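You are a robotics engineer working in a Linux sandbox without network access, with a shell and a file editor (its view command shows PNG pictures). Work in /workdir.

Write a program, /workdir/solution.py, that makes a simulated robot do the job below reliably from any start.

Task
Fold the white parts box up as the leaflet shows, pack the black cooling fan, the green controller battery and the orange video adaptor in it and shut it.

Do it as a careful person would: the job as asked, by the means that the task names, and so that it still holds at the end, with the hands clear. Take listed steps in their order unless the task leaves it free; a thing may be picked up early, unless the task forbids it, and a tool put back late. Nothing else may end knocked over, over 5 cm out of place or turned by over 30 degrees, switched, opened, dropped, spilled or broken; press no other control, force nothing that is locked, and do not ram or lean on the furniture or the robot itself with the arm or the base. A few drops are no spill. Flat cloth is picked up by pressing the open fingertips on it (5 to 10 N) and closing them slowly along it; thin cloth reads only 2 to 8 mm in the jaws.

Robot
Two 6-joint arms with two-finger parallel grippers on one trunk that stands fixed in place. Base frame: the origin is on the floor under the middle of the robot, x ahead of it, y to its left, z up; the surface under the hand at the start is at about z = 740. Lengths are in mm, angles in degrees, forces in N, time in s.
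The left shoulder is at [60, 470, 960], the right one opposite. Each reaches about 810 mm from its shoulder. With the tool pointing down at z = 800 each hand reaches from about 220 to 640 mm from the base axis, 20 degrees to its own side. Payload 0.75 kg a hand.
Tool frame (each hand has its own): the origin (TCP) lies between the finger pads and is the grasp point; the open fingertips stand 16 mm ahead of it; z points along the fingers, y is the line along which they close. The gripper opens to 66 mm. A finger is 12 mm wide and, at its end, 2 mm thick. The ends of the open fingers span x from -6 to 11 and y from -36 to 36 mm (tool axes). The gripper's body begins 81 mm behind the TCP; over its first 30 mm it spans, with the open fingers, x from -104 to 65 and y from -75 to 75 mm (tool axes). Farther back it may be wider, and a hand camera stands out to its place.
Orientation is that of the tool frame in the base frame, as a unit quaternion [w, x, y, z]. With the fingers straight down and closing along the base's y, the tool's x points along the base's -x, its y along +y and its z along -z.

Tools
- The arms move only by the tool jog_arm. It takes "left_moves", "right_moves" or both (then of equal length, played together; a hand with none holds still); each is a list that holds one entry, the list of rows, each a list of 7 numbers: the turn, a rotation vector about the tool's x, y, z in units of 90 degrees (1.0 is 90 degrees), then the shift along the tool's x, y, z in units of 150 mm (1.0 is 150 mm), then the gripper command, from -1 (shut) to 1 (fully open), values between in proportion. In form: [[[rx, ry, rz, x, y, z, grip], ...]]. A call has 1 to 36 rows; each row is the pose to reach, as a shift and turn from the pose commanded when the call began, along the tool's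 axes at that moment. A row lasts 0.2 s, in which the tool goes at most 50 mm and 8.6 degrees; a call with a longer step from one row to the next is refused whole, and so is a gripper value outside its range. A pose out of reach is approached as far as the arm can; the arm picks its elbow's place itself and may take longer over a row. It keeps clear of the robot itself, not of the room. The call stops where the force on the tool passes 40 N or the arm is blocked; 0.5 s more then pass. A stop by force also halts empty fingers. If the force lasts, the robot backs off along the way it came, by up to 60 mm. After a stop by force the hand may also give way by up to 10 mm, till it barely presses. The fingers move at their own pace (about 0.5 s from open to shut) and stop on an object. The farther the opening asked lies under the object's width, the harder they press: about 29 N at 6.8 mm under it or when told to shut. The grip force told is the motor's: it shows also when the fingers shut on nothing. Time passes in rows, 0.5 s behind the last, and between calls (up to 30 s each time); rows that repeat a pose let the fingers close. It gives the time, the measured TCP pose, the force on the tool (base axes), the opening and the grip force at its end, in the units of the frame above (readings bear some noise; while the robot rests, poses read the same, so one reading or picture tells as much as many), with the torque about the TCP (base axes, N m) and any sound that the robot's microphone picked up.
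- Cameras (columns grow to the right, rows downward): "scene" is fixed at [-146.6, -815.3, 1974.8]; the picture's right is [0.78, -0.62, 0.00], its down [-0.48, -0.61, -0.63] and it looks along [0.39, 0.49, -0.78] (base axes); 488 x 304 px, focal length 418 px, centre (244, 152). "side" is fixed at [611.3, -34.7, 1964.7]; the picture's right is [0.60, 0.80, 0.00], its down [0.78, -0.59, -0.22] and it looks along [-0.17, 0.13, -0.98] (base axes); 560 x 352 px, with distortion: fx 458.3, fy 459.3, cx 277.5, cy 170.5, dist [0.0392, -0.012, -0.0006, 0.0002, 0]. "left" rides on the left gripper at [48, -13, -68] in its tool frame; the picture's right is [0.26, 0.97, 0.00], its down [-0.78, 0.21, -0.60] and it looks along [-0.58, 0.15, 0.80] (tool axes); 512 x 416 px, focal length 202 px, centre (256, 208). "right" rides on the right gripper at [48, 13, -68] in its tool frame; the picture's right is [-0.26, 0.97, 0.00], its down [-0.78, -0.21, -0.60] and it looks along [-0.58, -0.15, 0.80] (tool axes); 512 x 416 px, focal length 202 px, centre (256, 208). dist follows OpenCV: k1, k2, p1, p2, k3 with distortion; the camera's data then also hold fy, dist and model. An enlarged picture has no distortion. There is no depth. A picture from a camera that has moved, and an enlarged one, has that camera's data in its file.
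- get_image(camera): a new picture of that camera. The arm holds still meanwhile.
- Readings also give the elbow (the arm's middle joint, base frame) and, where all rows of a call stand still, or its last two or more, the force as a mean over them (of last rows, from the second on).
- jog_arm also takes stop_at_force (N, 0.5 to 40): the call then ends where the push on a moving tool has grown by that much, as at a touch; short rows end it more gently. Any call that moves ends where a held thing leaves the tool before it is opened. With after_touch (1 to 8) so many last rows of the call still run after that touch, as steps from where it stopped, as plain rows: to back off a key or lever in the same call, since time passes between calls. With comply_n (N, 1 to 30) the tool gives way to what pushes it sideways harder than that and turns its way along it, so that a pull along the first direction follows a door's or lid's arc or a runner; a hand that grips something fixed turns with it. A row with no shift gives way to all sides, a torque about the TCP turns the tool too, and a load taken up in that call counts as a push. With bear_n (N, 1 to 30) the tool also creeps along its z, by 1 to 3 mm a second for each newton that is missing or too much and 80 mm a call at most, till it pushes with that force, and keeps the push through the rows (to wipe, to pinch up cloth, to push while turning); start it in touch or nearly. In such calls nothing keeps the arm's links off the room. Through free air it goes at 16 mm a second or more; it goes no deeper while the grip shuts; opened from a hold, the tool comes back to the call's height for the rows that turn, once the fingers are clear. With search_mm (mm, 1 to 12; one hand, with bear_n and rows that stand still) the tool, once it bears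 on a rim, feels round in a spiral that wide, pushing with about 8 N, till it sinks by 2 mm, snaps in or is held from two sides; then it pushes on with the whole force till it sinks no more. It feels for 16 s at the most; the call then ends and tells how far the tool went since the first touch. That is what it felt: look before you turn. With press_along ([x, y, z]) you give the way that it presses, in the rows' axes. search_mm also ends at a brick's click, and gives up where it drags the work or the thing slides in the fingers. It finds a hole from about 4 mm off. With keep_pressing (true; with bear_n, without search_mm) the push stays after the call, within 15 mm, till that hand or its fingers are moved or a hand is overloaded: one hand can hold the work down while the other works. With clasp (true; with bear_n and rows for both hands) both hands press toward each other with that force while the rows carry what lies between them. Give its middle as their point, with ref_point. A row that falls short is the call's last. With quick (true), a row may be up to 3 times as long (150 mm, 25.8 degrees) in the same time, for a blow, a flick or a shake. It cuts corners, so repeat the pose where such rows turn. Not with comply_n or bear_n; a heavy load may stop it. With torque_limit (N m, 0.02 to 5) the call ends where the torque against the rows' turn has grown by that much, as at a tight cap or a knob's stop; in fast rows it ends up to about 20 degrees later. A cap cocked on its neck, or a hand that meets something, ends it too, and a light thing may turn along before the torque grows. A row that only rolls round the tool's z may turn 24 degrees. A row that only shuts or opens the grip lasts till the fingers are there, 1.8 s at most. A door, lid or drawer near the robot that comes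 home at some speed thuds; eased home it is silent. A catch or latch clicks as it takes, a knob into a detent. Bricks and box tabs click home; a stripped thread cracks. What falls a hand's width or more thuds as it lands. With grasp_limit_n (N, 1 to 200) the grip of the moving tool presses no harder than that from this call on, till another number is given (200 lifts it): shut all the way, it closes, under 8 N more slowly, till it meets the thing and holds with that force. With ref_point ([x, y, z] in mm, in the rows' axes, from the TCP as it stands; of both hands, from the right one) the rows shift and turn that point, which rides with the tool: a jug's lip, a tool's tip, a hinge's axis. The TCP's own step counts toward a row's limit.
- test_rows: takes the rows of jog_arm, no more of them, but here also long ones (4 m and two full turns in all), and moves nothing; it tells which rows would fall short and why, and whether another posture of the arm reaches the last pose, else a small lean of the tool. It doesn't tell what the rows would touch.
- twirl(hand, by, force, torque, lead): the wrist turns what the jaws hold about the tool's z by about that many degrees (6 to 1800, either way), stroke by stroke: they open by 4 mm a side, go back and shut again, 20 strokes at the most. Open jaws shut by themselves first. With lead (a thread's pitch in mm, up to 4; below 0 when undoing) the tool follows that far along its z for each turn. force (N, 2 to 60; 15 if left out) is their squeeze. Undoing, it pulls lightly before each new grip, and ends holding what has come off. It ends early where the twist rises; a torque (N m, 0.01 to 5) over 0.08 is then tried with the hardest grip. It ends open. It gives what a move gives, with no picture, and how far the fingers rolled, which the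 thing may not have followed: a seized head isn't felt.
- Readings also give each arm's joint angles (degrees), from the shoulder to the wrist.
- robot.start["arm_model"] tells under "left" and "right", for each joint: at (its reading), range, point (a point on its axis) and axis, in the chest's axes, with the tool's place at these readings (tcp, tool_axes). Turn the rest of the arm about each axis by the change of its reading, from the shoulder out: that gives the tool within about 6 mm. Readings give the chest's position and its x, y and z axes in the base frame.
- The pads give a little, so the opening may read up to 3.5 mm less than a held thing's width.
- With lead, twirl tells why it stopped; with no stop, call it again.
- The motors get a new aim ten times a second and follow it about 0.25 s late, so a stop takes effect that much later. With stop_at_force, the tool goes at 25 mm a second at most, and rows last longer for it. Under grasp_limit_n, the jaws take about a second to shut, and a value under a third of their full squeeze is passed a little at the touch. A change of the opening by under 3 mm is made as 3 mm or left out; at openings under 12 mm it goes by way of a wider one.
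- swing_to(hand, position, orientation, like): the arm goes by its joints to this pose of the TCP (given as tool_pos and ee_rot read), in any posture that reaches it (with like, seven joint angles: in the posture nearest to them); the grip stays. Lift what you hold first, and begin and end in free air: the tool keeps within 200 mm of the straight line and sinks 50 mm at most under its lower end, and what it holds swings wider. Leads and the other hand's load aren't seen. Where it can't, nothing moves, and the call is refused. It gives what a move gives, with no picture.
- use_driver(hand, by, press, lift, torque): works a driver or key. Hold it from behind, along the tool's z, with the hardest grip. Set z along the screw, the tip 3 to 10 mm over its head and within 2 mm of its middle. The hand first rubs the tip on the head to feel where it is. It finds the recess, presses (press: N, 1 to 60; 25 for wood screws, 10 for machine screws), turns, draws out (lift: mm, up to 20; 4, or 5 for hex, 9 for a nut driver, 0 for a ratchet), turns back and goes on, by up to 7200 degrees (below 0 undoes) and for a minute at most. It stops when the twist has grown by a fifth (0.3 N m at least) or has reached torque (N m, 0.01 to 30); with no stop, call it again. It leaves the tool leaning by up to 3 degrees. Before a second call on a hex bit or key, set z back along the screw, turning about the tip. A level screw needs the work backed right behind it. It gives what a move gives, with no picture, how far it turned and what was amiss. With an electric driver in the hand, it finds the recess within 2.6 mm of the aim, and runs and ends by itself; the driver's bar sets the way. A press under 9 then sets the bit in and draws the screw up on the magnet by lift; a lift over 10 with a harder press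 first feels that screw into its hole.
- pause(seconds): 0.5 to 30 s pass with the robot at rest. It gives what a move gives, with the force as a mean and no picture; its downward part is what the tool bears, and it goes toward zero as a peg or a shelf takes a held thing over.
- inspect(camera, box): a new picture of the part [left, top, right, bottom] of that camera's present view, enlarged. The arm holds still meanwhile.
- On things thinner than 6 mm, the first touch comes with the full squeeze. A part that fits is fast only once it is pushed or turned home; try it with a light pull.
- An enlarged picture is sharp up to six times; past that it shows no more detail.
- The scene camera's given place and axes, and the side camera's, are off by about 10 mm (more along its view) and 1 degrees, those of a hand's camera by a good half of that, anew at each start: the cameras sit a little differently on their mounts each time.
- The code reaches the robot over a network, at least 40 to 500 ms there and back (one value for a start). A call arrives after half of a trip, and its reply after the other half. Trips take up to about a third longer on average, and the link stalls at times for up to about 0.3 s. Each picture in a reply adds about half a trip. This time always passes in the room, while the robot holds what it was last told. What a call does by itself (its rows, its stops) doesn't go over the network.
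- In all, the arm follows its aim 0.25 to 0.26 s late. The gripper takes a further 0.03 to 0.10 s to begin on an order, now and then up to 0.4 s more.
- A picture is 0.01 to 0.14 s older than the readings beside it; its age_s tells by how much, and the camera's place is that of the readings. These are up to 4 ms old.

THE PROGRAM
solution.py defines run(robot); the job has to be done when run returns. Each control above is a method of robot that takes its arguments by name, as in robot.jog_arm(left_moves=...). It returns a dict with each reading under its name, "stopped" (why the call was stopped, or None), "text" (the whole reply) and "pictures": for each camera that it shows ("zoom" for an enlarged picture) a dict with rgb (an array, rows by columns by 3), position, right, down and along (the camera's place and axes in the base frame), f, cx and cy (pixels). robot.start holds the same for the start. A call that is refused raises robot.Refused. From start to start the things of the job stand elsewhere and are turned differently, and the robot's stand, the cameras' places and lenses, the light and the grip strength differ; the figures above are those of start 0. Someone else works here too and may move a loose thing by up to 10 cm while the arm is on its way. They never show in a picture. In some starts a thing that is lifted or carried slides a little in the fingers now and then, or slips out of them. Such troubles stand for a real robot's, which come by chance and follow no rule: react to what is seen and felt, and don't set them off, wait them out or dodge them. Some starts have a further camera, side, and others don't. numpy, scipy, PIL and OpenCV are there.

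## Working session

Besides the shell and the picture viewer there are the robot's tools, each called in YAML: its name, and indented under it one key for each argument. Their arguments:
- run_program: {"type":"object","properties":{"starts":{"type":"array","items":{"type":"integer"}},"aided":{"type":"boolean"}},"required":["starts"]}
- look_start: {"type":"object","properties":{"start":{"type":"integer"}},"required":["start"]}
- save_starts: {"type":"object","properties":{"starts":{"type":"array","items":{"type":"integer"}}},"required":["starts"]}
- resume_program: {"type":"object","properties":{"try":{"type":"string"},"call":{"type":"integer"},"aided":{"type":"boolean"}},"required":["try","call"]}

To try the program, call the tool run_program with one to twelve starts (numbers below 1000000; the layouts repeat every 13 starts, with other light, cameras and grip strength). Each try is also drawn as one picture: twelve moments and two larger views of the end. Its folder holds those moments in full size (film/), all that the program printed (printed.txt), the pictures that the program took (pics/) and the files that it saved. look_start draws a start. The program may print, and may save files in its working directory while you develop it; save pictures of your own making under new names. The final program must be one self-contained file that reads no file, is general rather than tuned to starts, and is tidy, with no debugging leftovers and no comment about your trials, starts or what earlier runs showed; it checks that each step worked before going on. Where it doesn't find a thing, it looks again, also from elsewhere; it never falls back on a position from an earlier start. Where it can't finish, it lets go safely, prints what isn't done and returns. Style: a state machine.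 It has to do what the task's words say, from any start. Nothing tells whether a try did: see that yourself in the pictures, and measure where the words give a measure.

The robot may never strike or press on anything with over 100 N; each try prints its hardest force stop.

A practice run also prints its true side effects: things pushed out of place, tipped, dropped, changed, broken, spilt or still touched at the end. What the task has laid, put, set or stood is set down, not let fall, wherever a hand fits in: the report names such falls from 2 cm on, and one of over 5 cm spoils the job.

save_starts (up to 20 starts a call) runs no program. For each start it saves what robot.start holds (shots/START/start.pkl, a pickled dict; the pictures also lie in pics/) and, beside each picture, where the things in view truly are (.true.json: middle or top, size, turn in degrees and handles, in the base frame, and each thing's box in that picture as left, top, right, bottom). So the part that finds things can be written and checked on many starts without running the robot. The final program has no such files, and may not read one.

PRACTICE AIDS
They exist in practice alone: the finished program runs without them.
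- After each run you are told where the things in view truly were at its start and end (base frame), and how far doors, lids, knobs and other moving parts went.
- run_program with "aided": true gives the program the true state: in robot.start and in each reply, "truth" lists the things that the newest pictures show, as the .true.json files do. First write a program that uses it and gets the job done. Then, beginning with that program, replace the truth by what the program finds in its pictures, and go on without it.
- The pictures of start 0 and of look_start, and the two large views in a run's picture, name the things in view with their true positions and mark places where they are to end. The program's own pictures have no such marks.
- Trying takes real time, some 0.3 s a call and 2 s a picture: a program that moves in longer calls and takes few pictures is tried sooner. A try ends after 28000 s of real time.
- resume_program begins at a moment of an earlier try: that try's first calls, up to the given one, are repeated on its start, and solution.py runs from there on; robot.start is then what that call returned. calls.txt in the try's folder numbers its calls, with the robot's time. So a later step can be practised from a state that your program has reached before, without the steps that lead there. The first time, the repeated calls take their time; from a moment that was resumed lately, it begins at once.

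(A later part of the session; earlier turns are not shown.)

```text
truly, at the start (base frame, mm): white parts box middle [308.0, 171.0, 741.0], turned -13.0 degrees; black cooling fan middle [280.0, -77.0, 748.0], turned -96.0 degrees; white parts box inside top [309.0, 173.0, 743.0], turned -13.0 degrees; green controller battery middle [512.0, -174.0, 748.0], turned -41.0 degrees; orange video adaptor middle [547.0, 8.0, 748.0], turned 144.0 degrees; white parts box back wall middle [331.0, 268.0, 741.0], turned to -0.0 degrees (shut 90.0, open 0.0); white parts box right back ear middle [437.0, 243.0, 741.0], turned to 0.0 degrees (shut 90.0, open 0.0); white parts box right side middle [415.0, 147.0, 741.0], turned to 0.0 degrees (shut 90.0, open 0.0); white parts box inner wall middle [274.0, 25.0, 741.0], turned to 0.0 degrees (shut 90.0, open 0.0); white parts box right front ear middle [392.0, 48.0, 741.0], turned to -0.0 degrees (shut 90.0, open 0.0); white parts box wall top middle [280.0, 49.0, 741.0], turned to -0.0 degrees (shut 90.0, open 0.0); white parts box lid middle [352.0, 360.0, 741.0], turned to 0.0 degrees (shut 90.0, open 0.0); white parts box right lid wing middle [449.0, 340.0, 741.0], turned to 0.0 degrees (shut 90.0, open 0.0); white parts box left back ear middle [225.0, 292.0, 741.0], turned to 0.0 degrees (shut 90.0, open 0.0); white parts box front wall middle [286.0, 75.0, 741.0], turned to -0.0 degrees (shut 90.0, open 0.0); white parts box left side middle [202.0, 196.0, 741.0], turned to 0.0 degrees (shut 90.0, open 0.0)
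truly, at the end (base frame, mm): white parts box middle [363.0, -29.0, 741.0], turned -1.0 degrees; black cooling fan middle [352.0, -55.0, 751.0], turned -91.0 degrees; white parts box inside top [363.0, -27.0, 743.0], turned -1.0 degrees; green controller battery middle [331.0, 1.0, 751.0], turned -91.0 degrees; orange video adaptor middle [392.0, 7.0, 751.0], turned 90.0 degrees; red test plug middle [445.0, -362.0, 745.0], turned 90.0 degrees; green test plug middle [415.0, -338.0, 745.0], turned 90.0 degrees; yellow test plug middle [475.0, -354.0, 745.0], turned 90.0 degrees; white test plug middle [505.0, -346.0, 745.0], turned 90.0 degrees; black test plug middle [535.0, -338.0, 745.0], turned 90.0 degrees; blue test plug middle [565.0, -362.0, 745.0], turned 90.0 degrees; orange test plug middle [595.0, -354.0, 745.0], turned 90.0 degrees
truly, parts that move: white parts box back wall turns from 90 (shut) to 0 (open) degrees: -0 at the start, -0.6 to 90.6 on the way, 87.2 at the end; white parts box right back ear turns from 90 (shut) to 0 (open) degrees: 0 at the start, -35.1 to 144.9 on the way, 89.5 at the end; white parts box right side turns from 90 (shut) to 0 (open) degrees: 0 at the start, 0 to 148.4 on the way, 89.2 at the end; white parts box inner wall turns from 90 (shut) to 0 (open) degrees: 0 at the start, 0 to 107.3 on the way, 95.8 at the end; white parts box right front ear turns from 90 (shut) to 0 (open) degrees: -0 at the start, -35.1 to 147.7 on the way, 89.6 at the end; white parts box wall top turns from 90 (shut) to 0 (open) degrees: -0 at the start, -0.5 to 107 on the way, 83.2 at the end; white parts box lid turns from 90 (shut) to 0 (open) degrees: 0 at the start, -0.9 to 93.4 on the way, 93.4 at the end; white parts box right lid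 wing turns from 90 (shut) to 0 (open) degrees: 0 at the start, 0 to 154 on the way, 88.7 at the end

start 17: the program ran to its end; ended at 1646 s after 632 calls; force stops 0; side effects: none; picture: runs/102_start17/film.png
truly, at the start (base frame, mm): white parts box middle [379.0, 241.0, 741.0], turned 158.0 degrees; black cooling fan middle [487.0, -197.0, 748.0], turned -34.0 degrees; white parts box inside top [378.0, 239.0, 743.0], turned 158.0 degrees; green controller battery middle [595.0, -99.0, 748.0], turned -70.0 degrees; orange video adaptor middle [350.0, -213.0, 748.0], turned 66.0 degrees; white parts box back wall middle [341.0, 149.0, 741.0], turned to -0.0 degrees (shut 90.0, open 0.0); white parts box lid middle [305.0, 62.0, 741.0], turned to 0.0 degrees (shut 90.0, open 0.0); white parts box right back ear middle [241.0, 191.0, 741.0], turned to 0.0 degrees (shut 90.0, open 0.0); white parts box right lid wing middle [213.0, 97.0, 741.0], turned to 0.0 degrees (shut 90.0, open 0.0); white parts box left back ear middle [442.0, 108.0, 741.0], turned to 0.0 degrees (shut 90.0, open 0.0); white parts box right side middle [278.0, 283.0, 741.0], turned to 0.0 degrees (shut 90.0, open 0.0); white parts box left lid wing middle [396.0, 22.0, 741.0], turned to 0.0 degrees (shut 90.0, open 0.0); white parts box lid flap middle [271.0, -21.0, 741.0], turned to 0.0 degrees (shut 90.0, open 0.0); white parts box left side middle [480.0, 199.0, 741.0], turned to 0.0 degrees (shut 90.0, open 0.0); white parts box front wall middle [417.0, 333.0, 741.0], turned to -0.0 degrees (shut 90.0, open 0.0); white parts box right front ear middle [317.0, 376.0, 741.0], turned to -0.0 degrees (shut 90.0, open 0.0)
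truly, at the end (base frame, mm): white parts box middle [367.0, -32.0, 741.0], turned -1.0 degrees; black cooling fan middle [357.0, -59.0, 751.0], turned 0.0 degrees; white parts box inside top [367.0, -30.0, 743.0], turned -1.0 degrees; green controller battery middle [334.0, 2.0, 751.0], turned -91.0 degrees; orange video adaptor middle [396.0, 4.0, 751.0], turned 89.0 degrees; green test plug middle [415.0, -388.0, 745.0], turned 90.0 degrees; red test plug middle [445.0, -412.0, 745.0], turned 90.0 degrees; yellow test plug middle [475.0, -404.0, 745.0], turned 90.0 degrees; white test plug middle [505.0, -396.0, 745.0], turned 90.0 degrees; black test plug middle [535.0, -388.0, 745.0], turned 90.0 degrees; blue test plug middle [565.0, -412.0, 745.0], turned 90.0 degrees; orange test plug middle [595.0, -404.0, 745.0], turned 90.0 degrees
truly, parts that move: white parts box back wall turns from 90 (shut) to 0 (open) degrees: -0 at the start, -0.3 to 90.6 on the way, 90.4 at the end; white parts box lid turns from 90 (shut) to 0 (open) degrees: 0 at the start, -0.9 to 90.4 on the way, 90.4 at the end; white parts box right back ear turns from 90 (shut) to 0 (open) degrees: 0 at the start, -9.6 to 143.3 on the way, 89.8 at the end; white parts box right lid wing turns from 90 (shut) to 0 (open) degrees: 0 at the start, 0 to 161.2 on the way, 92.8 at the end; white parts box left back ear turns from 90 (shut) to 0 (open) degrees: 0 at the start, -27.9 to 144.4 on the way, 89.8 at the end; white parts box right side turns from 90 (shut) to 0 (open) degrees: 0 at the start, -0.1 to 139.4 on the way, 89.1 at the end; white parts box left lid wing turns from 90 (shut) to 0 (open) degrees: 0 at the start, 0 to 146.9 on the way, 87.5 at the end; white parts box lid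 flap turns from 90 (shut) to 0 (open) degrees: 0 at the start, 0 to 141.8 on the way, 89.9 at the end

start 18: the program ran to its end; ended at 1593 s after 640 calls; force stops 2, the hardest at 40 N; side effects: parts box lid is still touched; parts box flap is still touched; picture: runs/102_start18/film.png
truly, at the start (base frame, mm): white parts box middle [320.0, 125.0, 741.0], turned -9.0 degrees; black cooling fan middle [499.0, -278.0, 748.0], turned 163.0 degrees; white parts box inside top [321.0, 126.0, 743.0], turned -9.0 degrees; green controller battery middle [363.0, -153.0, 748.0], turned 65.0 degrees; orange video adaptor middle [566.0, -123.0, 748.0], turned -4.0 degrees; white parts box front wall middle [306.0, 26.0, 741.0], turned to -0.0 degrees (shut 90.0, open 0.0); white parts box left side middle [212.0, 141.0, 741.0], turned to 0.0 degrees (shut 90.0, open 0.0); white parts box wall top middle [302.0, 1.0, 741.0], turned to -0.0 degrees (shut 90.0, open 0.0); white parts box left front ear middle [197.0, 40.0, 741.0], turned to -0.0 degrees (shut 90.0, open 0.0); white parts box inner wall middle [298.0, -24.0, 741.0], turned to 0.0 degrees (shut 90.0, open 0.0); green test plug middle [415.0, -388.0, 745.0], turned 90.0 degrees; white parts box back wall middle [335.0, 223.0, 741.0], turned to -0.0 degrees (shut 90.0, open 0.0); white parts box right side middle [428.0, 108.0, 741.0], turned to 0.0 degrees (shut 90.0, open 0.0); white parts box right front ear middle [413.0, 8.0, 741.0], turned to -0.0 degrees (shut 90.0, open 0.0); white parts box left back ear middle [227.0, 238.0, 741.0], turned to 0.0 degrees (shut 90.0, open 0.0); red test plug middle [445.0, -412.0, 745.0], turned 90.0 degrees
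truly, at the end (base frame, mm): white parts box middle [420.0, -84.0, 741.0], turned 3.0 degrees; black cooling fan middle [411.0, -112.0, 751.0], turned -176.0 degrees; white parts box inside top [420.0, -82.0, 743.0], turned 3.0 degrees; green controller battery middle [386.0, -54.0, 751.0], turned 93.0 degrees; orange video adaptor middle [448.0, -49.0, 751.0], turned 93.0 degrees; white parts box lid middle [419.0, -55.0, 841.0], turned to 40.1 degrees (shut 90.0, open 0.0); white parts box lid flap middle [422.0, -116.0, 906.0], turned to 13.4 degrees (shut 90.0, open 0.0); white parts box back wall middle [416.0, -8.0, 764.0], turned to 90.5 degrees (shut 90.0, open 0.0); white parts box right lid wing middle [501.0, -65.0, 832.0], turned to 90.8 degrees (shut 90.0, open 0.0); white parts box left lid wing middle [332.0, -73.0, 832.0], turned to 72.7 degrees (shut 90.0, open 0.0); white parts box right back ear middle [478.0, -8.0, 764.0], turned to 90.0 degrees (shut 90.0, open 0.0); white parts box left back ear middle [355.0, -14.0, 765.0], turned to 90.0 degrees (shut 90.0, open 0.0); white parts box wall top middle [424.0, -157.0, 787.0], turned to 80.1 degrees (shut 90.0, open 0.0); white parts box right side middle [507.0, -80.0, 764.0], turned to 88.7 degrees (shut 90.0, open 0.0); white parts box left side middle [333.0, -88.0, 764.0], turned to 88.5 degrees (shut 90.0, open 0.0); white parts box inner wall middle [423.0, -154.0, 766.0], turned to 98.9 degrees (shut 90.0, open 0.0)
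truly, parts that move: white parts box front wall turns from 90 (shut) to 0 (open) degrees: -0 at the start, -0.4 to 91.3 on the way, 89.4 at the end; white parts box left side turns from 90 (shut) to 0 (open) degrees: 0 at the start, 0 to 145.5 on the way, 88.5 at the end; white parts box wall top turns from 90 (shut) to 0 (open) degrees: -0 at the start, -0.5 to 101.8 on the way, 80.1 at the end; white parts box left front ear turns from 90 (shut) to 0 (open) degrees: -0 at the start, -26.3 to 143.1 on the way, 89.9 at the end; white parts box inner wall turns from 90 (shut) to 0 (open) degrees: 0 at the start, 0 to 108.9 on the way, 98.9 at the end; white parts box back wall turns from 90 (shut) to 0 (open) degrees: -0 at the start, -0.5 to 91 on the way, 90.5 at the end; white parts box right side turns from 90 (shut) to 0 (open) degrees: 0 at the start, 0 to 146.8 on the way, 88.7 at the end; white parts box right front ear turns from 90 (shut) to 0 (open) degrees: -0 at the start, -29.1 to 144.9 on the way, 89.6 at the end
Not done: stopped while shutting the lid: dev stop

start 19: the program ran to its end; ended at 1498 s after 589 calls; force stops 1, the hardest at 40 N; side effects: none; picture: runs/102_start19/film.png
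truly, at the start (base frame, mm): white parts box middle [438.0, 322.0, 741.0], turned 6.0 degrees; black cooling fan middle [612.0, 115.0, 748.0], turned 32.0 degrees; white parts box inside top [437.0, 323.0, 743.0], turned 6.0 degrees; green controller battery middle [503.0, 26.0, 748.0], turned -79.0 degrees; orange video adaptor middle [541.0, -106.0, 748.0], turned -148.0 degrees; white parts box left side middle [329.0, 311.0, 741.0], turned to 0.0 degrees (shut 90.0, open 0.0); white parts box front wall middle [447.0, 223.0, 741.0], turned to -0.0 degrees (shut 90.0, open 0.0); green test plug middle [415.0, -238.0, 745.0], turned 90.0 degrees; white parts box left front ear middle [339.0, 210.0, 741.0], turned to -0.0 degrees (shut 90.0, open 0.0); white parts box back wall middle [428.0, 420.0, 741.0], turned to 0.0 degrees (shut 90.0, open 0.0); white parts box wall top middle [450.0, 197.0, 741.0], turned to 0.0 degrees (shut 90.0, open 0.0); white parts box left back ear middle [320.0, 409.0, 741.0], turned to 0.0 degrees (shut 90.0, open 0.0); white parts box inner wall middle [452.0, 172.0, 741.0], turned to 0.0 degrees (shut 90.0, open 0.0); white parts box right side middle [546.0, 332.0, 741.0], turned to 0.0 degrees (shut 90.0, open 0.0); white parts box right front ear middle [556.0, 231.0, 741.0], turned to -0.0 degrees (shut 90.0, open 0.0); white test plug middle [505.0, -246.0, 745.0], turned 90.0 degrees
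truly, at the end (base frame, mm): white parts box middle [374.0, -51.0, 741.0], turned 4.0 degrees; black cooling fan middle [368.0, -82.0, 751.0], turned -87.0 degrees; white parts box inside top [374.0, -49.0, 743.0], turned 4.0 degrees; green controller battery middle [341.0, -24.0, 751.0], turned -86.0 degrees; orange video adaptor middle [401.0, -23.0, 751.0], turned -87.0 degrees; red test plug middle [445.0, -262.0, 745.0], turned 90.0 degrees; green test plug middle [415.0, -238.0, 745.0], turned 90.0 degrees; yellow test plug middle [475.0, -254.0, 745.0], turned 90.0 degrees; white test plug middle [505.0, -246.0, 745.0], turned 90.0 degrees
truly, parts that move: white parts box left side turns from 90 (shut) to 0 (open) degrees: 0 at the start, 0 to 141.8 on the way, 89.3 at the end; white parts box front wall turns from 90 (shut) to 0 (open) degrees: -0 at the start, -0.2 to 96.3 on the way, 89.4 at the end; white parts box left front ear turns from 90 (shut) to 0 (open) degrees: -0 at the start, -11.6 to 131.2 on the way, 89.6 at the end; white parts box back wall turns from 90 (shut) to 0 (open) degrees: 0 at the start, -0.4 to 90.6 on the way, 87.3 at the end; white parts box wall top turns from 90 (shut) to 0 (open) degrees: 0 at the start, -0.3 to 104 on the way, 80.3 at the end; white parts box left back ear turns from 90 (shut) to 0 (open) degrees: 0 at the start, -11.9 to 139.1 on the way, 89.6 at the end; white parts box inner wall turns from 90 (shut) to 0 (open) degrees: 0 at the start, 0 to 110.5 on the way, 98.7 at the end; white parts box right side turns from 90 (shut) to 0 (open) degrees: 0 at the start, 0 to 144.4 on the way, 89.3 at the end

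start 20: the program ran to its end; ended at 1753 s after 683 calls; force stops 1, the hardest at 40 N; side effects: none; picture: runs/102_start20/film.png
truly, at the start (base frame, mm): white parts box middle [442.0, 172.0, 741.0], turned -20.0 degrees; black cooling fan middle [515.0, -194.0, 748.0], turned -61.0 degrees; white parts box inside top [442.0, 173.0, 743.0], turned -20.0 degrees; green controller battery middle [436.0, -111.0, 748.0], turned 60.0 degrees; orange video adaptor middle [602.0, -276.0, 748.0], turned 136.0 degrees; white parts box left front ear middle [304.0, 113.0, 741.0], turned to -0.0 degrees (shut 90.0, open 0.0); white parts box front wall middle [408.0, 78.0, 741.0], turned to -0.0 degrees (shut 90.0, open 0.0); white parts box wall top middle [399.0, 54.0, 741.0], turned to 0.0 degrees (shut 90.0, open 0.0); white parts box inner wall middle [390.0, 30.0, 741.0], turned to 0.0 degrees (shut 90.0, open 0.0); white parts box left side middle [339.0, 209.0, 741.0], turned to 0.0 degrees (shut 90.0, open 0.0); green test plug middle [415.0, -388.0, 745.0], turned 90.0 degrees; yellow test plug middle [475.0, -404.0, 745.0], turned 90.0 degrees; white test plug middle [505.0, -396.0, 745.0], turned 90.0 degrees; red test plug middle [445.0, -412.0, 745.0], turned 90.0 degrees; white parts box right front ear middle [509.0, 39.0, 741.0], turned to -0.0 degrees (shut 90.0, open 0.0); white parts box left back ear middle [373.0, 302.0, 741.0], turned to 0.0 degrees (shut 90.0, open 0.0)
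truly, at the end (base frame, mm): white parts box middle [399.0, -8.0, 741.0], turned -1.0 degrees; black cooling fan middle [388.0, -36.0, 751.0], turned -2.0 degrees; white parts box inside top [399.0, -6.0, 743.0], turned -1.0 degrees; green controller battery middle [367.0, 25.0, 751.0], turned 88.0 degrees; orange video adaptor middle [428.0, 17.0, 751.0], turned -92.0 degrees; green test plug middle [415.0, -388.0, 745.0], turned 90.0 degrees; red test plug middle [445.0, -412.0, 745.0], turned 90.0 degrees; blue test plug middle [565.0, -412.0, 745.0], turned 90.0 degrees; orange test plug middle [595.0, -404.0, 745.0], turned 90.0 degrees
truly, parts that move: white parts box left front ear turns from 90 (shut) to 0 (open) degrees: -0 at the start, -19.7 to 132.5 on the way, 89.6 at the end; white parts box front wall turns from 90 (shut) to 0 (open) degrees: -0 at the start, -0.3 to 91.9 on the way, 89.4 at the end; white parts box wall top turns from 90 (shut) to 0 (open) degrees: 0 at the start, -0.5 to 99.7 on the way, 80.8 at the end; white parts box inner wall turns from 90 (shut) to 0 (open) degrees: 0 at the start, 0 to 109.9 on the way, 98.1 at the end; white parts box left side turns from 90 (shut) to 0 (open) degrees: 0 at the start, 0 to 143.2 on the way, 89.1 at the end; white parts box right front ear turns from 90 (shut) to 0 (open) degrees: -0 at the start, -28.2 to 142.5 on the way, 89.6 at the end; white parts box left back ear turns from 90 (shut) to 0 (open) degrees: 0 at the start, -19.7 to 144.3 on the way, 86.3 at the end; white parts box left lid wing turns from 90 (shut) to 0 (open) degrees: 0 at the start, 0 to 148.8 on the way, 85 at the end
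Not done: stopped while shutting the lid: shutting the lid did not work in 2 tries

start 22: the program ran to its end; ended at 1535 s after 588 calls; force stops 0; side effects: none; picture: runs/102_start22/film.png
truly, at the start (base frame, mm): white parts box middle [515.0, 177.0, 741.0], turned 166.0 degrees; black cooling fan middle [688.0, -180.0, 748.0], turned -96.0 degrees; white parts box inside top [515.0, 175.0, 743.0], turned 166.0 degrees; green controller battery middle [473.0, -189.0, 748.0], turned 159.0 degrees; orange video adaptor middle [593.0, -197.0, 748.0], turned 52.0 degrees; white parts box right side middle [409.0, 203.0, 741.0], turned to 0.0 degrees (shut 90.0, open 0.0); white parts box right back ear middle [386.0, 107.0, 741.0], turned to 0.0 degrees (shut 90.0, open 0.0); white parts box right front ear middle [434.0, 302.0, 741.0], turned to -0.0 degrees (shut 90.0, open 0.0); white parts box back wall middle [492.0, 81.0, 741.0], turned to -0.0 degrees (shut 90.0, open 0.0); white parts box right lid wing middle [372.0, 10.0, 741.0], turned to 0.0 degrees (shut 90.0, open 0.0); white parts box front wall middle [539.0, 274.0, 741.0], turned to -0.0 degrees (shut 90.0, open 0.0); white parts box lid middle [469.0, -11.0, 741.0], turned to 0.0 degrees (shut 90.0, open 0.0); white parts box wall top middle [545.0, 299.0, 741.0], turned to -0.0 degrees (shut 90.0, open 0.0); white parts box inner wall middle [551.0, 323.0, 741.0], turned to 0.0 degrees (shut 90.0, open 0.0); white parts box left side middle [621.0, 151.0, 741.0], turned to 0.0 degrees (shut 90.0, open 0.0); white parts box left back ear middle [598.0, 55.0, 741.0], turned to 0.0 degrees (shut 90.0, open 0.0)
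truly, at the end (base frame, mm): white parts box middle [363.0, 2.0, 741.0], turned 5.0 degrees; black cooling fan middle [357.0, -29.0, 751.0], turned -86.0 degrees; white parts box inside top [362.0, 3.0, 743.0], turned 5.0 degrees; green controller battery middle [329.0, 30.0, 751.0], turned -85.0 degrees; orange video adaptor middle [390.0, 41.0, 751.0], turned 94.0 degrees; green test plug middle [465.0, -388.0, 745.0], turned 90.0 degrees; red test plug middle [495.0, -412.0, 745.0], turned 90.0 degrees; yellow test plug middle [525.0, -404.0, 745.0], turned 90.0 degrees; white test plug middle [555.0, -396.0, 745.0], turned 90.0 degrees; black test plug middle [585.0, -388.0, 745.0], turned 90.0 degrees; blue test plug middle [615.0, -412.0, 745.0], turned 90.0 degrees; orange test plug middle [645.0, -404.0, 745.0], turned 90.0 degrees
truly, parts that move: white parts box right side turns from 90 (shut) to 0 (open) degrees: 0 at the start, 0 to 146.4 on the way, 89.5 at the end; white parts box right back ear turns from 90 (shut) to 0 (open) degrees: 0 at the start, -22.8 to 145.5 on the way, 89.4 at the end; white parts box right front ear turns from 90 (shut) to 0 (open) degrees: -0 at the start, -22.4 to 131.2 on the way, 89.6 at the end; white parts box back wall turns from 90 (shut) to 0 (open) degrees: -0 at the start, -0.7 to 90.6 on the way, 87.3 at the end; white parts box right lid wing turns from 90 (shut) to 0 (open) degrees: 0 at the start, 0 to 153.7 on the way, 87.7 at the end; white parts box front wall turns from 90 (shut) to 0 (open) degrees: -0 at the start, -0.3 to 93.2 on the way, 89.4 at the end; white parts box lid turns from 90 (shut) to 0 (open) degrees: 0 at the start, -0.9 to 94.7 on the way, 94.7 at the end; white parts box wall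 top turns from 90 (shut) to 0 (open) degrees: -0 at the start, -0.1 to 106.1 on the way, 80.9 at the end

start 23: the program ran to its end; ended at 1417 s after 516 calls; force stops 0; side effects: none; picture: runs/102_start23/film.png
truly, at the start (base frame, mm): white parts box middle [524.0, 217.0, 741.0], turned 15.0 degrees; black cooling fan middle [529.0, -227.0, 748.0], turned 99.0 degrees; white parts box inside top [524.0, 219.0, 743.0], turned 15.0 degrees; green controller battery middle [368.0, -110.0, 748.0], turned -175.0 degrees; orange video adaptor middle [650.0, -187.0, 748.0], turned 102.0 degrees; white parts box left side middle [419.0, 188.0, 741.0], turned to 0.0 degrees (shut 90.0, open 0.0); white parts box left front ear middle [446.0, 90.0, 741.0], turned to -0.0 degrees (shut 90.0, open 0.0); green test plug middle [415.0, -338.0, 745.0], turned 90.0 degrees; white parts box left back ear middle [393.0, 283.0, 741.0], turned to 0.0 degrees (shut 90.0, open 0.0); red test plug middle [445.0, -362.0, 745.0], turned 90.0 degrees; yellow test plug middle [475.0, -354.0, 745.0], turned 90.0 degrees; white test plug middle [505.0, -346.0, 745.0], turned 90.0 degrees; white parts box front wall middle [551.0, 121.0, 741.0], turned to -0.0 degrees (shut 90.0, open 0.0); white parts box wall top middle [557.0, 96.0, 741.0], turned to 0.0 degrees (shut 90.0, open 0.0); white parts box inner wall middle [564.0, 72.0, 741.0], turned to 0.0 degrees (shut 90.0, open 0.0); black test plug middle [535.0, -338.0, 745.0], turned 90.0 degrees
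truly, at the end (base frame, mm): white parts box middle [332.0, 42.0, 742.0], turned 4.0 degrees; black cooling fan middle [529.0, -227.0, 748.0], turned 99.0 degrees; white parts box inside top [332.0, 43.0, 743.0], turned 4.0 degrees; green controller battery middle [284.0, -310.0, 748.0], turned -89.0 degrees; orange video adaptor middle [339.0, -233.0, 748.0], turned 62.0 degrees; red test plug middle [445.0, -362.0, 745.0], turned 90.0 degrees; white parts box lid flap middle [312.0, 324.0, 742.0], turned to 0.7 degrees (shut 90.0, open 0.0); green test plug middle [415.0, -338.0, 745.0], turned 90.0 degrees; yellow test plug middle [475.0, -354.0, 745.0], turned 90.0 degrees; white test plug middle [505.0, -346.0, 745.0], turned 90.0 degrees; black test plug middle [535.0, -338.0, 745.0], turned 90.0 degrees; white parts box right lid wing middle [414.0, 244.0, 751.0], turned to 34.0 degrees (shut 90.0, open 0.0); blue test plug middle [565.0, -362.0, 745.0], turned 90.0 degrees; white parts box lid middle [319.0, 234.0, 741.0], turned to 0.0 degrees (shut 90.0, open 0.0); white parts box left lid wing middle [219.0, 230.0, 742.0], turned to 0.8 degrees (shut 90.0, open 0.0); orange test plug middle [595.0, -354.0, 745.0], turned 90.0 degrees
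truly, parts that move: white parts box left side turns from 90 (shut) to 0 (open) degrees: 0 at the start, 0 to 144.2 on the way, 89 at the end; white parts box left front ear turns from 90 (shut) to 0 (open) degrees: -0 at the start, -22.1 to 143.4 on the way, 89.6 at the end; white parts box left back ear turns from 90 (shut) to 0 (open) degrees: 0 at the start, -22.1 to 143.4 on the way, 80.1 at the end; white parts box front wall turns from 90 (shut) to 0 (open) degrees: -0 at the start, -0.4 to 92.3 on the way, 89.4 at the end; white parts box wall top turns from 90 (shut) to 0 (open) degrees: 0 at the start, -0.2 to 107.6 on the way, 80.5 at the end; white parts box inner wall turns from 90 (shut) to 0 (open) degrees: 0 at the start, 0 to 108.7 on the way, 98.4 at the end; white parts box lid flap turns from 90 (shut) to 0 (open) degrees: 0 at the start, 0 to 0.7 on the way, 0.7 at the end; white parts box left lid wing turns from 90 (shut) to 0 (open) degrees: 0 at the start, 0 to 0.8 on the way, 0.8 at the end
Not done: stopped while folding the lid's wings and flap in: folding the wing+ did not work in 8 tries

start 24: the program ran to its end; ended at 1729 s after 617 calls; force stops 0; side effects: none; picture: runs/102_start24/film.png
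truly, at the start (base frame, mm): white parts box middle [409.0, 289.0, 741.0], turned 160.0 degrees; black cooling fan middle [467.0, -140.0, 748.0], turned 143.0 degrees; white parts box inside top [409.0, 287.0, 743.0], turned 160.0 degrees; green controller battery middle [550.0, -66.0, 748.0], turned 37.0 degrees; orange video adaptor middle [574.0, -245.0, 748.0], turned -19.0 degrees; white parts box left side middle [512.0, 252.0, 741.0], turned to 0.0 degrees (shut 90.0, open 0.0); white parts box front wall middle [443.0, 383.0, 741.0], turned to -0.0 degrees (shut 90.0, open 0.0); white parts box wall top middle [452.0, 407.0, 741.0], turned to -0.0 degrees (shut 90.0, open 0.0); white parts box left front ear middle [546.0, 348.0, 741.0], turned to -0.0 degrees (shut 90.0, open 0.0); white parts box back wall middle [375.0, 196.0, 741.0], turned to -0.0 degrees (shut 90.0, open 0.0); white parts box inner wall middle [460.0, 431.0, 741.0], turned to 0.0 degrees (shut 90.0, open 0.0); white parts box left back ear middle [478.0, 159.0, 741.0], turned to 0.0 degrees (shut 90.0, open 0.0); white parts box right side middle [306.0, 326.0, 741.0], turned to 0.0 degrees (shut 90.0, open 0.0); white parts box right front ear middle [341.0, 422.0, 741.0], turned to -0.0 degrees (shut 90.0, open 0.0); white parts box right back ear middle [273.0, 233.0, 741.0], turned to 0.0 degrees (shut 90.0, open 0.0); white parts box lid flap middle [313.0, 23.0, 741.0], turned to 0.0 degrees (shut 90.0, open 0.0)
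truly, at the end (base frame, mm): white parts box middle [353.0, -94.0, 741.0], turned 2.0 degrees; black cooling fan middle [342.0, -120.0, 751.0], turned -179.0 degrees; green controller battery middle [318.0, -61.0, 751.0], turned 92.0 degrees; orange video adaptor middle [380.0, -59.0, 751.0], turned 91.0 degrees; red test plug middle [445.0, -362.0, 745.0], turned 90.0 degrees; green test plug middle [415.0, -338.0, 745.0], turned 90.0 degrees; yellow test plug middle [475.0, -354.0, 745.0], turned 90.0 degrees; white test plug middle [505.0, -346.0, 745.0], turned 90.0 degrees; black test plug middle [535.0, -338.0, 745.0], turned 90.0 degrees; blue test plug middle [565.0, -362.0, 745.0], turned 90.0 degrees; orange test plug middle [595.0, -354.0, 745.0], turned 90.0 degrees; white parts box wall top middle [356.0, -167.0, 787.0], turned to 78.8 degrees (shut 90.0, open 0.0); white parts box front wall middle [356.0, -171.0, 764.0], turned to 89.5 degrees (shut 90.0, open 0.0); white parts box left front ear middle [298.0, -170.0, 765.0], turned to 89.6 degrees (shut 90.0, open 0.0); white parts box lid flap middle [345.0, 99.0, 892.0], turned to 78.0 degrees (shut 90.0, open 0.0); white parts box inner wall middle [356.0, -164.0, 766.0], turned to 100.1 degrees (shut 90.0, open 0.0)
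truly, parts that move: white parts box left side turns from 90 (shut) to 0 (open) degrees: 0 at the start, 0 to 147.4 on the way, 88.6 at the end; white parts box front wall turns from 90 (shut) to 0 (open) degrees: -0 at the start, -0.3 to 93 on the way, 89.5 at the end; white parts box wall top turns from 90 (shut) to 0 (open) degrees: -0 at the start, -0 to 88.7 on the way, 78.8 at the end; white parts box left front ear turns from 90 (shut) to 0 (open) degrees: -0 at the start, -30.4 to 132.7 on the way, 89.6 at the end; white parts box back wall turns from 90 (shut) to 0 (open) degrees: -0 at the start, -0.5 to 91.1 on the way, 33.9 at the end; white parts box inner wall turns from 90 (shut) to 0 (open) degrees: 0 at the start, 0 to 107.8 on the way, 100.1 at the end; white parts box left back ear turns from 90 (shut) to 0 (open) degrees: 0 at the start, -30.4 to 148.4 on the way, 84.2 at the end; white parts box right side turns from 90 (shut) to 0 (open) degrees: 0 at the start, 0 to 142.3 on the way, 88.6 at the end

start 25: the program ran to its end; ended at 2111 s after 763 calls; force stops 2, the hardest at 40 N; side effects: parts box lid is still touched; picture: runs/102_start25/film.png
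truly, at the start (base frame, mm): white parts box middle [437.0, 334.0, 741.0], turned 157.0 degrees; black cooling fan middle [386.0, -158.0, 748.0], turned 108.0 degrees; white parts box inside top [437.0, 333.0, 743.0], turned 157.0 degrees; green controller battery middle [338.0, -29.0, 748.0], turned -59.0 degrees; orange video adaptor middle [622.0, -200.0, 748.0], turned -114.0 degrees; white parts box back wall middle [398.0, 243.0, 741.0], turned to -0.0 degrees (shut 90.0, open 0.0); white parts box lid middle [361.0, 157.0, 741.0], turned to 0.0 degrees (shut 90.0, open 0.0); white parts box right back ear middle [298.0, 287.0, 741.0], turned to 0.0 degrees (shut 90.0, open 0.0); white parts box right lid wing middle [269.0, 193.0, 741.0], turned to 0.0 degrees (shut 90.0, open 0.0); white parts box left back ear middle [499.0, 201.0, 741.0], turned to 0.0 degrees (shut 90.0, open 0.0); white parts box right side middle [337.0, 377.0, 741.0], turned to 0.0 degrees (shut 90.0, open 0.0); white parts box left lid wing middle [451.0, 115.0, 741.0], turned to 0.0 degrees (shut 90.0, open 0.0); white parts box lid flap middle [326.0, 75.0, 741.0], turned to 0.0 degrees (shut 90.0, open 0.0); white parts box left side middle [538.0, 291.0, 741.0], turned to 0.0 degrees (shut 90.0, open 0.0); white parts box front wall middle [477.0, 426.0, 741.0], turned to -0.0 degrees (shut 90.0, open 0.0); white parts box right front ear middle [377.0, 471.0, 741.0], turned to -0.0 degrees (shut 90.0, open 0.0)
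truly, at the end (base frame, mm): white parts box middle [395.0, -54.0, 741.0], turned 16.0 degrees; black cooling fan middle [390.0, -85.0, 751.0], turned -166.0 degrees; white parts box inside top [395.0, -52.0, 743.0], turned 16.0 degrees; green controller battery middle [355.0, -33.0, 751.0], turned -74.0 degrees; orange video adaptor middle [323.0, -262.0, 748.0], turned -115.0 degrees; white parts box lid middle [388.0, -27.0, 840.0], turned to 41.4 degrees (shut 90.0, open 0.0); white parts box lid flap middle [402.0, -77.0, 911.0], turned to -27.4 degrees (shut 90.0, open 0.0); white parts box back wall middle [375.0, 19.0, 764.0], turned to 90.4 degrees (shut 90.0, open 0.0); white parts box right lid wing middle [472.0, -18.0, 831.0], turned to 85.1 degrees (shut 90.0, open 0.0); white parts box left lid wing middle [308.0, -64.0, 831.0], turned to 72.3 degrees (shut 90.0, open 0.0); white parts box wall top middle [415.0, -125.0, 787.0], turned to 78.7 degrees (shut 90.0, open 0.0); white parts box left back ear middle [316.0, 0.0, 765.0], turned to 89.8 degrees (shut 90.0, open 0.0); white parts box right back ear middle [435.0, 33.0, 765.0], turned to 89.8 degrees (shut 90.0, open 0.0); white parts box inner wall middle [414.0, -121.0, 766.0], turned to 100.2 degrees (shut 90.0, open 0.0); white parts box front wall middle [416.0, -128.0, 764.0], turned to 89.5 degrees (shut 90.0, open 0.0); white parts box left side middle [312.0, -78.0, 764.0], turned to 88.5 degrees (shut 90.0, open 0.0)
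truly, parts that move: white parts box back wall turns from 90 (shut) to 0 (open) degrees: -0 at the start, -0.7 to 91.2 on the way, 90.4 at the end; white parts box lid turns from 90 (shut) to 0 (open) degrees: 0 at the start, -0.4 to 44 on the way, 41.4 at the end; white parts box right back ear turns from 90 (shut) to 0 (open) degrees: 0 at the start, -9.2 to 142.9 on the way, 89.8 at the end; white parts box right lid wing turns from 90 (shut) to 0 (open) degrees: 0 at the start, 0 to 152.8 on the way, 85.1 at the end; white parts box left back ear turns from 90 (shut) to 0 (open) degrees: 0 at the start, -32.7 to 146.8 on the way, 89.8 at the end; white parts box right side turns from 90 (shut) to 0 (open) degrees: 0 at the start, 0 to 140.5 on the way, 88.6 at the end; white parts box left lid wing turns from 90 (shut) to 0 (open) degrees: 0 at the start, 0 to 139.1 on the way, 72.3 at the end; white parts box lid flap turns from 90 (shut) to 0 (open) degrees: 0 at the start, -71.2 to 103.3 on the way, -27.4 at the end
Not done: stopped while shutting the lid: dev stop
```

```bash
cd /workdir; ls; ls runs | tail -15; wc -l src/*.py; cat src/j_lid.py
```

```text
__pycache__
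cal
dev
old
pics
runs
shots
solution.py
src
start0
tmp
099_start8
100_start8
101_start4
102_start13
102_start14
102_start15
102_start16
102_start17
102_start18
102_start19
102_start20
102_start22
102_start23
102_start24
102_start25
   160 src/a_geom.py
   206 src/b_box.py
   340 src/c_vision.py
   304 src/d_arm.py
    84 src/d_look.py
   122 src/e_calib.py
   255 src/f_stage.py
   253 src/g_fold.py
    65 src/h_ears.py
   183 src/i_front.py
   132 src/j_lid.py
   181 src/k_pack.py
   185 src/m_main.py
   119 src/x_dev.py
  2589 total


# ---------------------------------------------------------------- the lid

def on_lid(box, back, lid, u, along, inward):
    """The point so far along the lid from its crease and so far to its inner side, for these angles."""
    return box.at(u, 76.6 + 45.1 * cos(back) + along * cos(back + lid) - inward * sin(back + lid),
                  CARD / 2 + 45.1 * sin(back) + along * sin(back + lid) + inward * cos(back + lid))


def lid_turn(box):
    """How far the lid has turned from the table."""
    return box.angle['back'] + box.angle['lid']


def lift_steps(box, side, hand):
    """The steps that lift the lid off the table by one of its wings, and let it come to rest."""
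    def step(angle, opening, inward=14):
        axes = leaning(box, np.interp(angle, (0, 70), (10, -15)), hand)
        return on_lid(box, angle, 0, 82 * side, 75 + angle / 70, inward), axes, opening, np.zeros(3)

    first = max(0, box.angle['back'])
    angles = [*np.linspace(first, 70, 8), 58, 46, 38]
    return [step(first, 30, 75), step(first, 30), *(step(angle, 0) for angle in angles), step(38, 30), step(38, 30, 80)]


def pushing(box, hand, turn):
    """The pose in which the fingers stand behind the lid when it has turned that far from the table."""
    back = np.interp(turn, (0, 60, 100), (0, 60, 91))
    along, inward = np.interp(turn, (50, 110), (105, 65)), np.interp(turn, (90, 170), (-6, -2))
    return on_lid(box, back, turn - back, 0, along, inward), leaning(box, np.interp(turn, (50, 120), (50, 35)), hand)


def push_steps(box, hand, last):
    """The steps that take the hand behind the lid and push it till it has turned that far from the table."""
    first = min(lid_turn(box), last)
    tip, axes = pushing(box, hand, first)
    edge = box.local(on_lid(box, box.angle['back'], box.angle['lid'], 0, 143, 0))
    behind = box.at(0, max(edge[1], box.local(tip)[1]) + 22, tip[2] - TABLE - 12)
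    poses = [(behind + Z * 90, axes), (behind, axes)]
    poses += [pushing(box, hand, turn) for turn in np.linspace(first, last, int((last - first) / 8) + 2)]
    return [(*pose, 50, np.zeros(3)) for pose in poses]


def pushing_ways(rig, first, last):
    box = Box(0, 0, 0)
    box.fold('back', first)
    return [Way(rig.left, hand, in_box_axes([*steps[:2], *steps[:1:-4][::-1]]), Y)
            for hand in (-1, 1) for steps in [push_steps(box, hand, last)]]


def raise_job(rig):
    """The left hand lifts the lid and pushes it up while the right one holds the floor down."""
    lifting = [Way(rig.left, how, in_box_axes(lift_steps(Box(0, 0, 0), *how)[::3]), Y)
               for how in itertools.product((-1, 1), (1, -1))]
    pinning = [way for way in pinning_ways(rig.right, (0, -15), (-25, -15), -Y) if way.poses[0][1][0, 1] < 0]
    return [lifting, pushing_ways(rig, 16, 102), pinning]


def raise_back(rig, later):
    """Folds the back wall up, with the lid on it."""
    arm, (lifting, pushes, pinning) = rig.left, stage(rig, raise_job(rig), later)
    rig.log(f'--- raise {lifting.how} {pushes.how}')
    rig.park(rig.right)
    hover(rig, arm, *lift_steps(rig.box, *lifting.how)[0][:2])
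    hold_down(rig, pinning, 17)
    if rig.box.angle['back'] < 12:
        rig.doubts = {'back': (0, 40)}
        follow(rig, arm, lift_steps(rig.box, *lifting.how), grasp_limit_n=8)
        rig.log('lifted', arm)
        rig.box.fold('back', 17)
        survey(rig, arm)
    if rig.box.angle['back'] >= 12:
        steps, rig.doubts = push_steps(rig.box, pushes.how, 102), {'back': (10, 64), 'lid': (-4, 20)}
        follow(rig, arm, steps, grasp_limit_n=200)
        rig.log('up', arm)
        path = Path(arm).wait(1)
        for tip, axes, *_ in [*steps[-2:2:-1], *steps[1::-1]]:
            path.to(tip, axes)
        rig.play(path)
        rig.box.fold('back', 40)
    let_up(rig, rig.right)
    rig.park(rig.right)
    survey(rig, arm)


def tucking(box):
    """The right hand's poses for shutting: as a stop at the front wall, ahead of the flap, pushing it in, and holding
    it in."""
    low, high = leaning(box, -45, 1), leaning(box, -13, 1)
    return [(box.at(0, -82, 30), low), (box.at(0, -105, 58), high), (box.at(0, -71, 58), high), (box.at(0, -71, 48), high)]


def shut_job(rig):
    """The left hand pushes the lid over while the right one tucks the flap in."""
    return [pushing_ways(rig, 38, 180)[:1], [Way(rig.right, None, in_box_axes(tucking(Box(0, 0, 0))), -Y)]]


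def shut_lid(rig):
    """Pushes the lid over, bends the flap in behind the front wall, and presses the lid down."""
    (left, right), ((_, hand, *_), _) = rig.arms, stage(rig, shut_job(rig))
    rig.log('--- shut')
    rig.park(left)
    stop, axes = tucking(rig.box)[0]
    hover(rig, right, stop + rig.box.axes @ (0, -35, 50), axes)
    box, back = rig.box, rig.box.axes @ -Y
    (stop, _), ahead, (bent, _), (held, _) = tucking(box)
    rig.play(Path(right).to(stop + back * 15, grip=50).to(stop, speed=40))
    rig.doubts = {'back': (40, 94), 'lid': (0, 98)}
    follow(rig, left, push_steps(box, hand, 159), grasp_limit_n=200)
    rig.log('over', left)
    rig.play(Path(right).by(back * 23 + Z * 5, speed=60).to(*ahead))
    for short in (14, 6, 0):
        rig.go(right, bent + back * short, speed=20)
        rig.insist(right)
        rig.log('flap', right)
    rig.go(left, *pushing(box, hand, 164), rows=3)
    rig.play(Path(right).to(held, speed=20).to(push=-8 * Z))
    rig.log('pinned', right)
    rig.play(Path(left).to(*pushing(box, hand, 168), rows=3).wait(0.4).to(*pushing(box, hand, 173), rows=3).wait(0.4))
    rig.log('entered', left)
    right.trim = np.zeros(6)
    rig.play(Path(right).to(push=np.zeros(3)).by(back * 6 + Z * 3).by(back * 40).by(Z * 40))
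    for turn in range(176, 190, 2):
        rig.play(Path(left).to(*pushing(box, hand, turn), rows=2).wait(0.2))
        rig.log(f'down {turn} {left.at()[2] - TABLE:.1f}', left)
        if left.at()[2] < TABLE + 50.5:
            break
    rig.play(Path(left).wait(2).by(Z * 80, speed=50))
    box.angle.update({'back': 90, 'lid': 90, 'flap': 90, 'wing+': 90, 'wing-': 90})
    rig.park(right)
    survey(rig, left)
```

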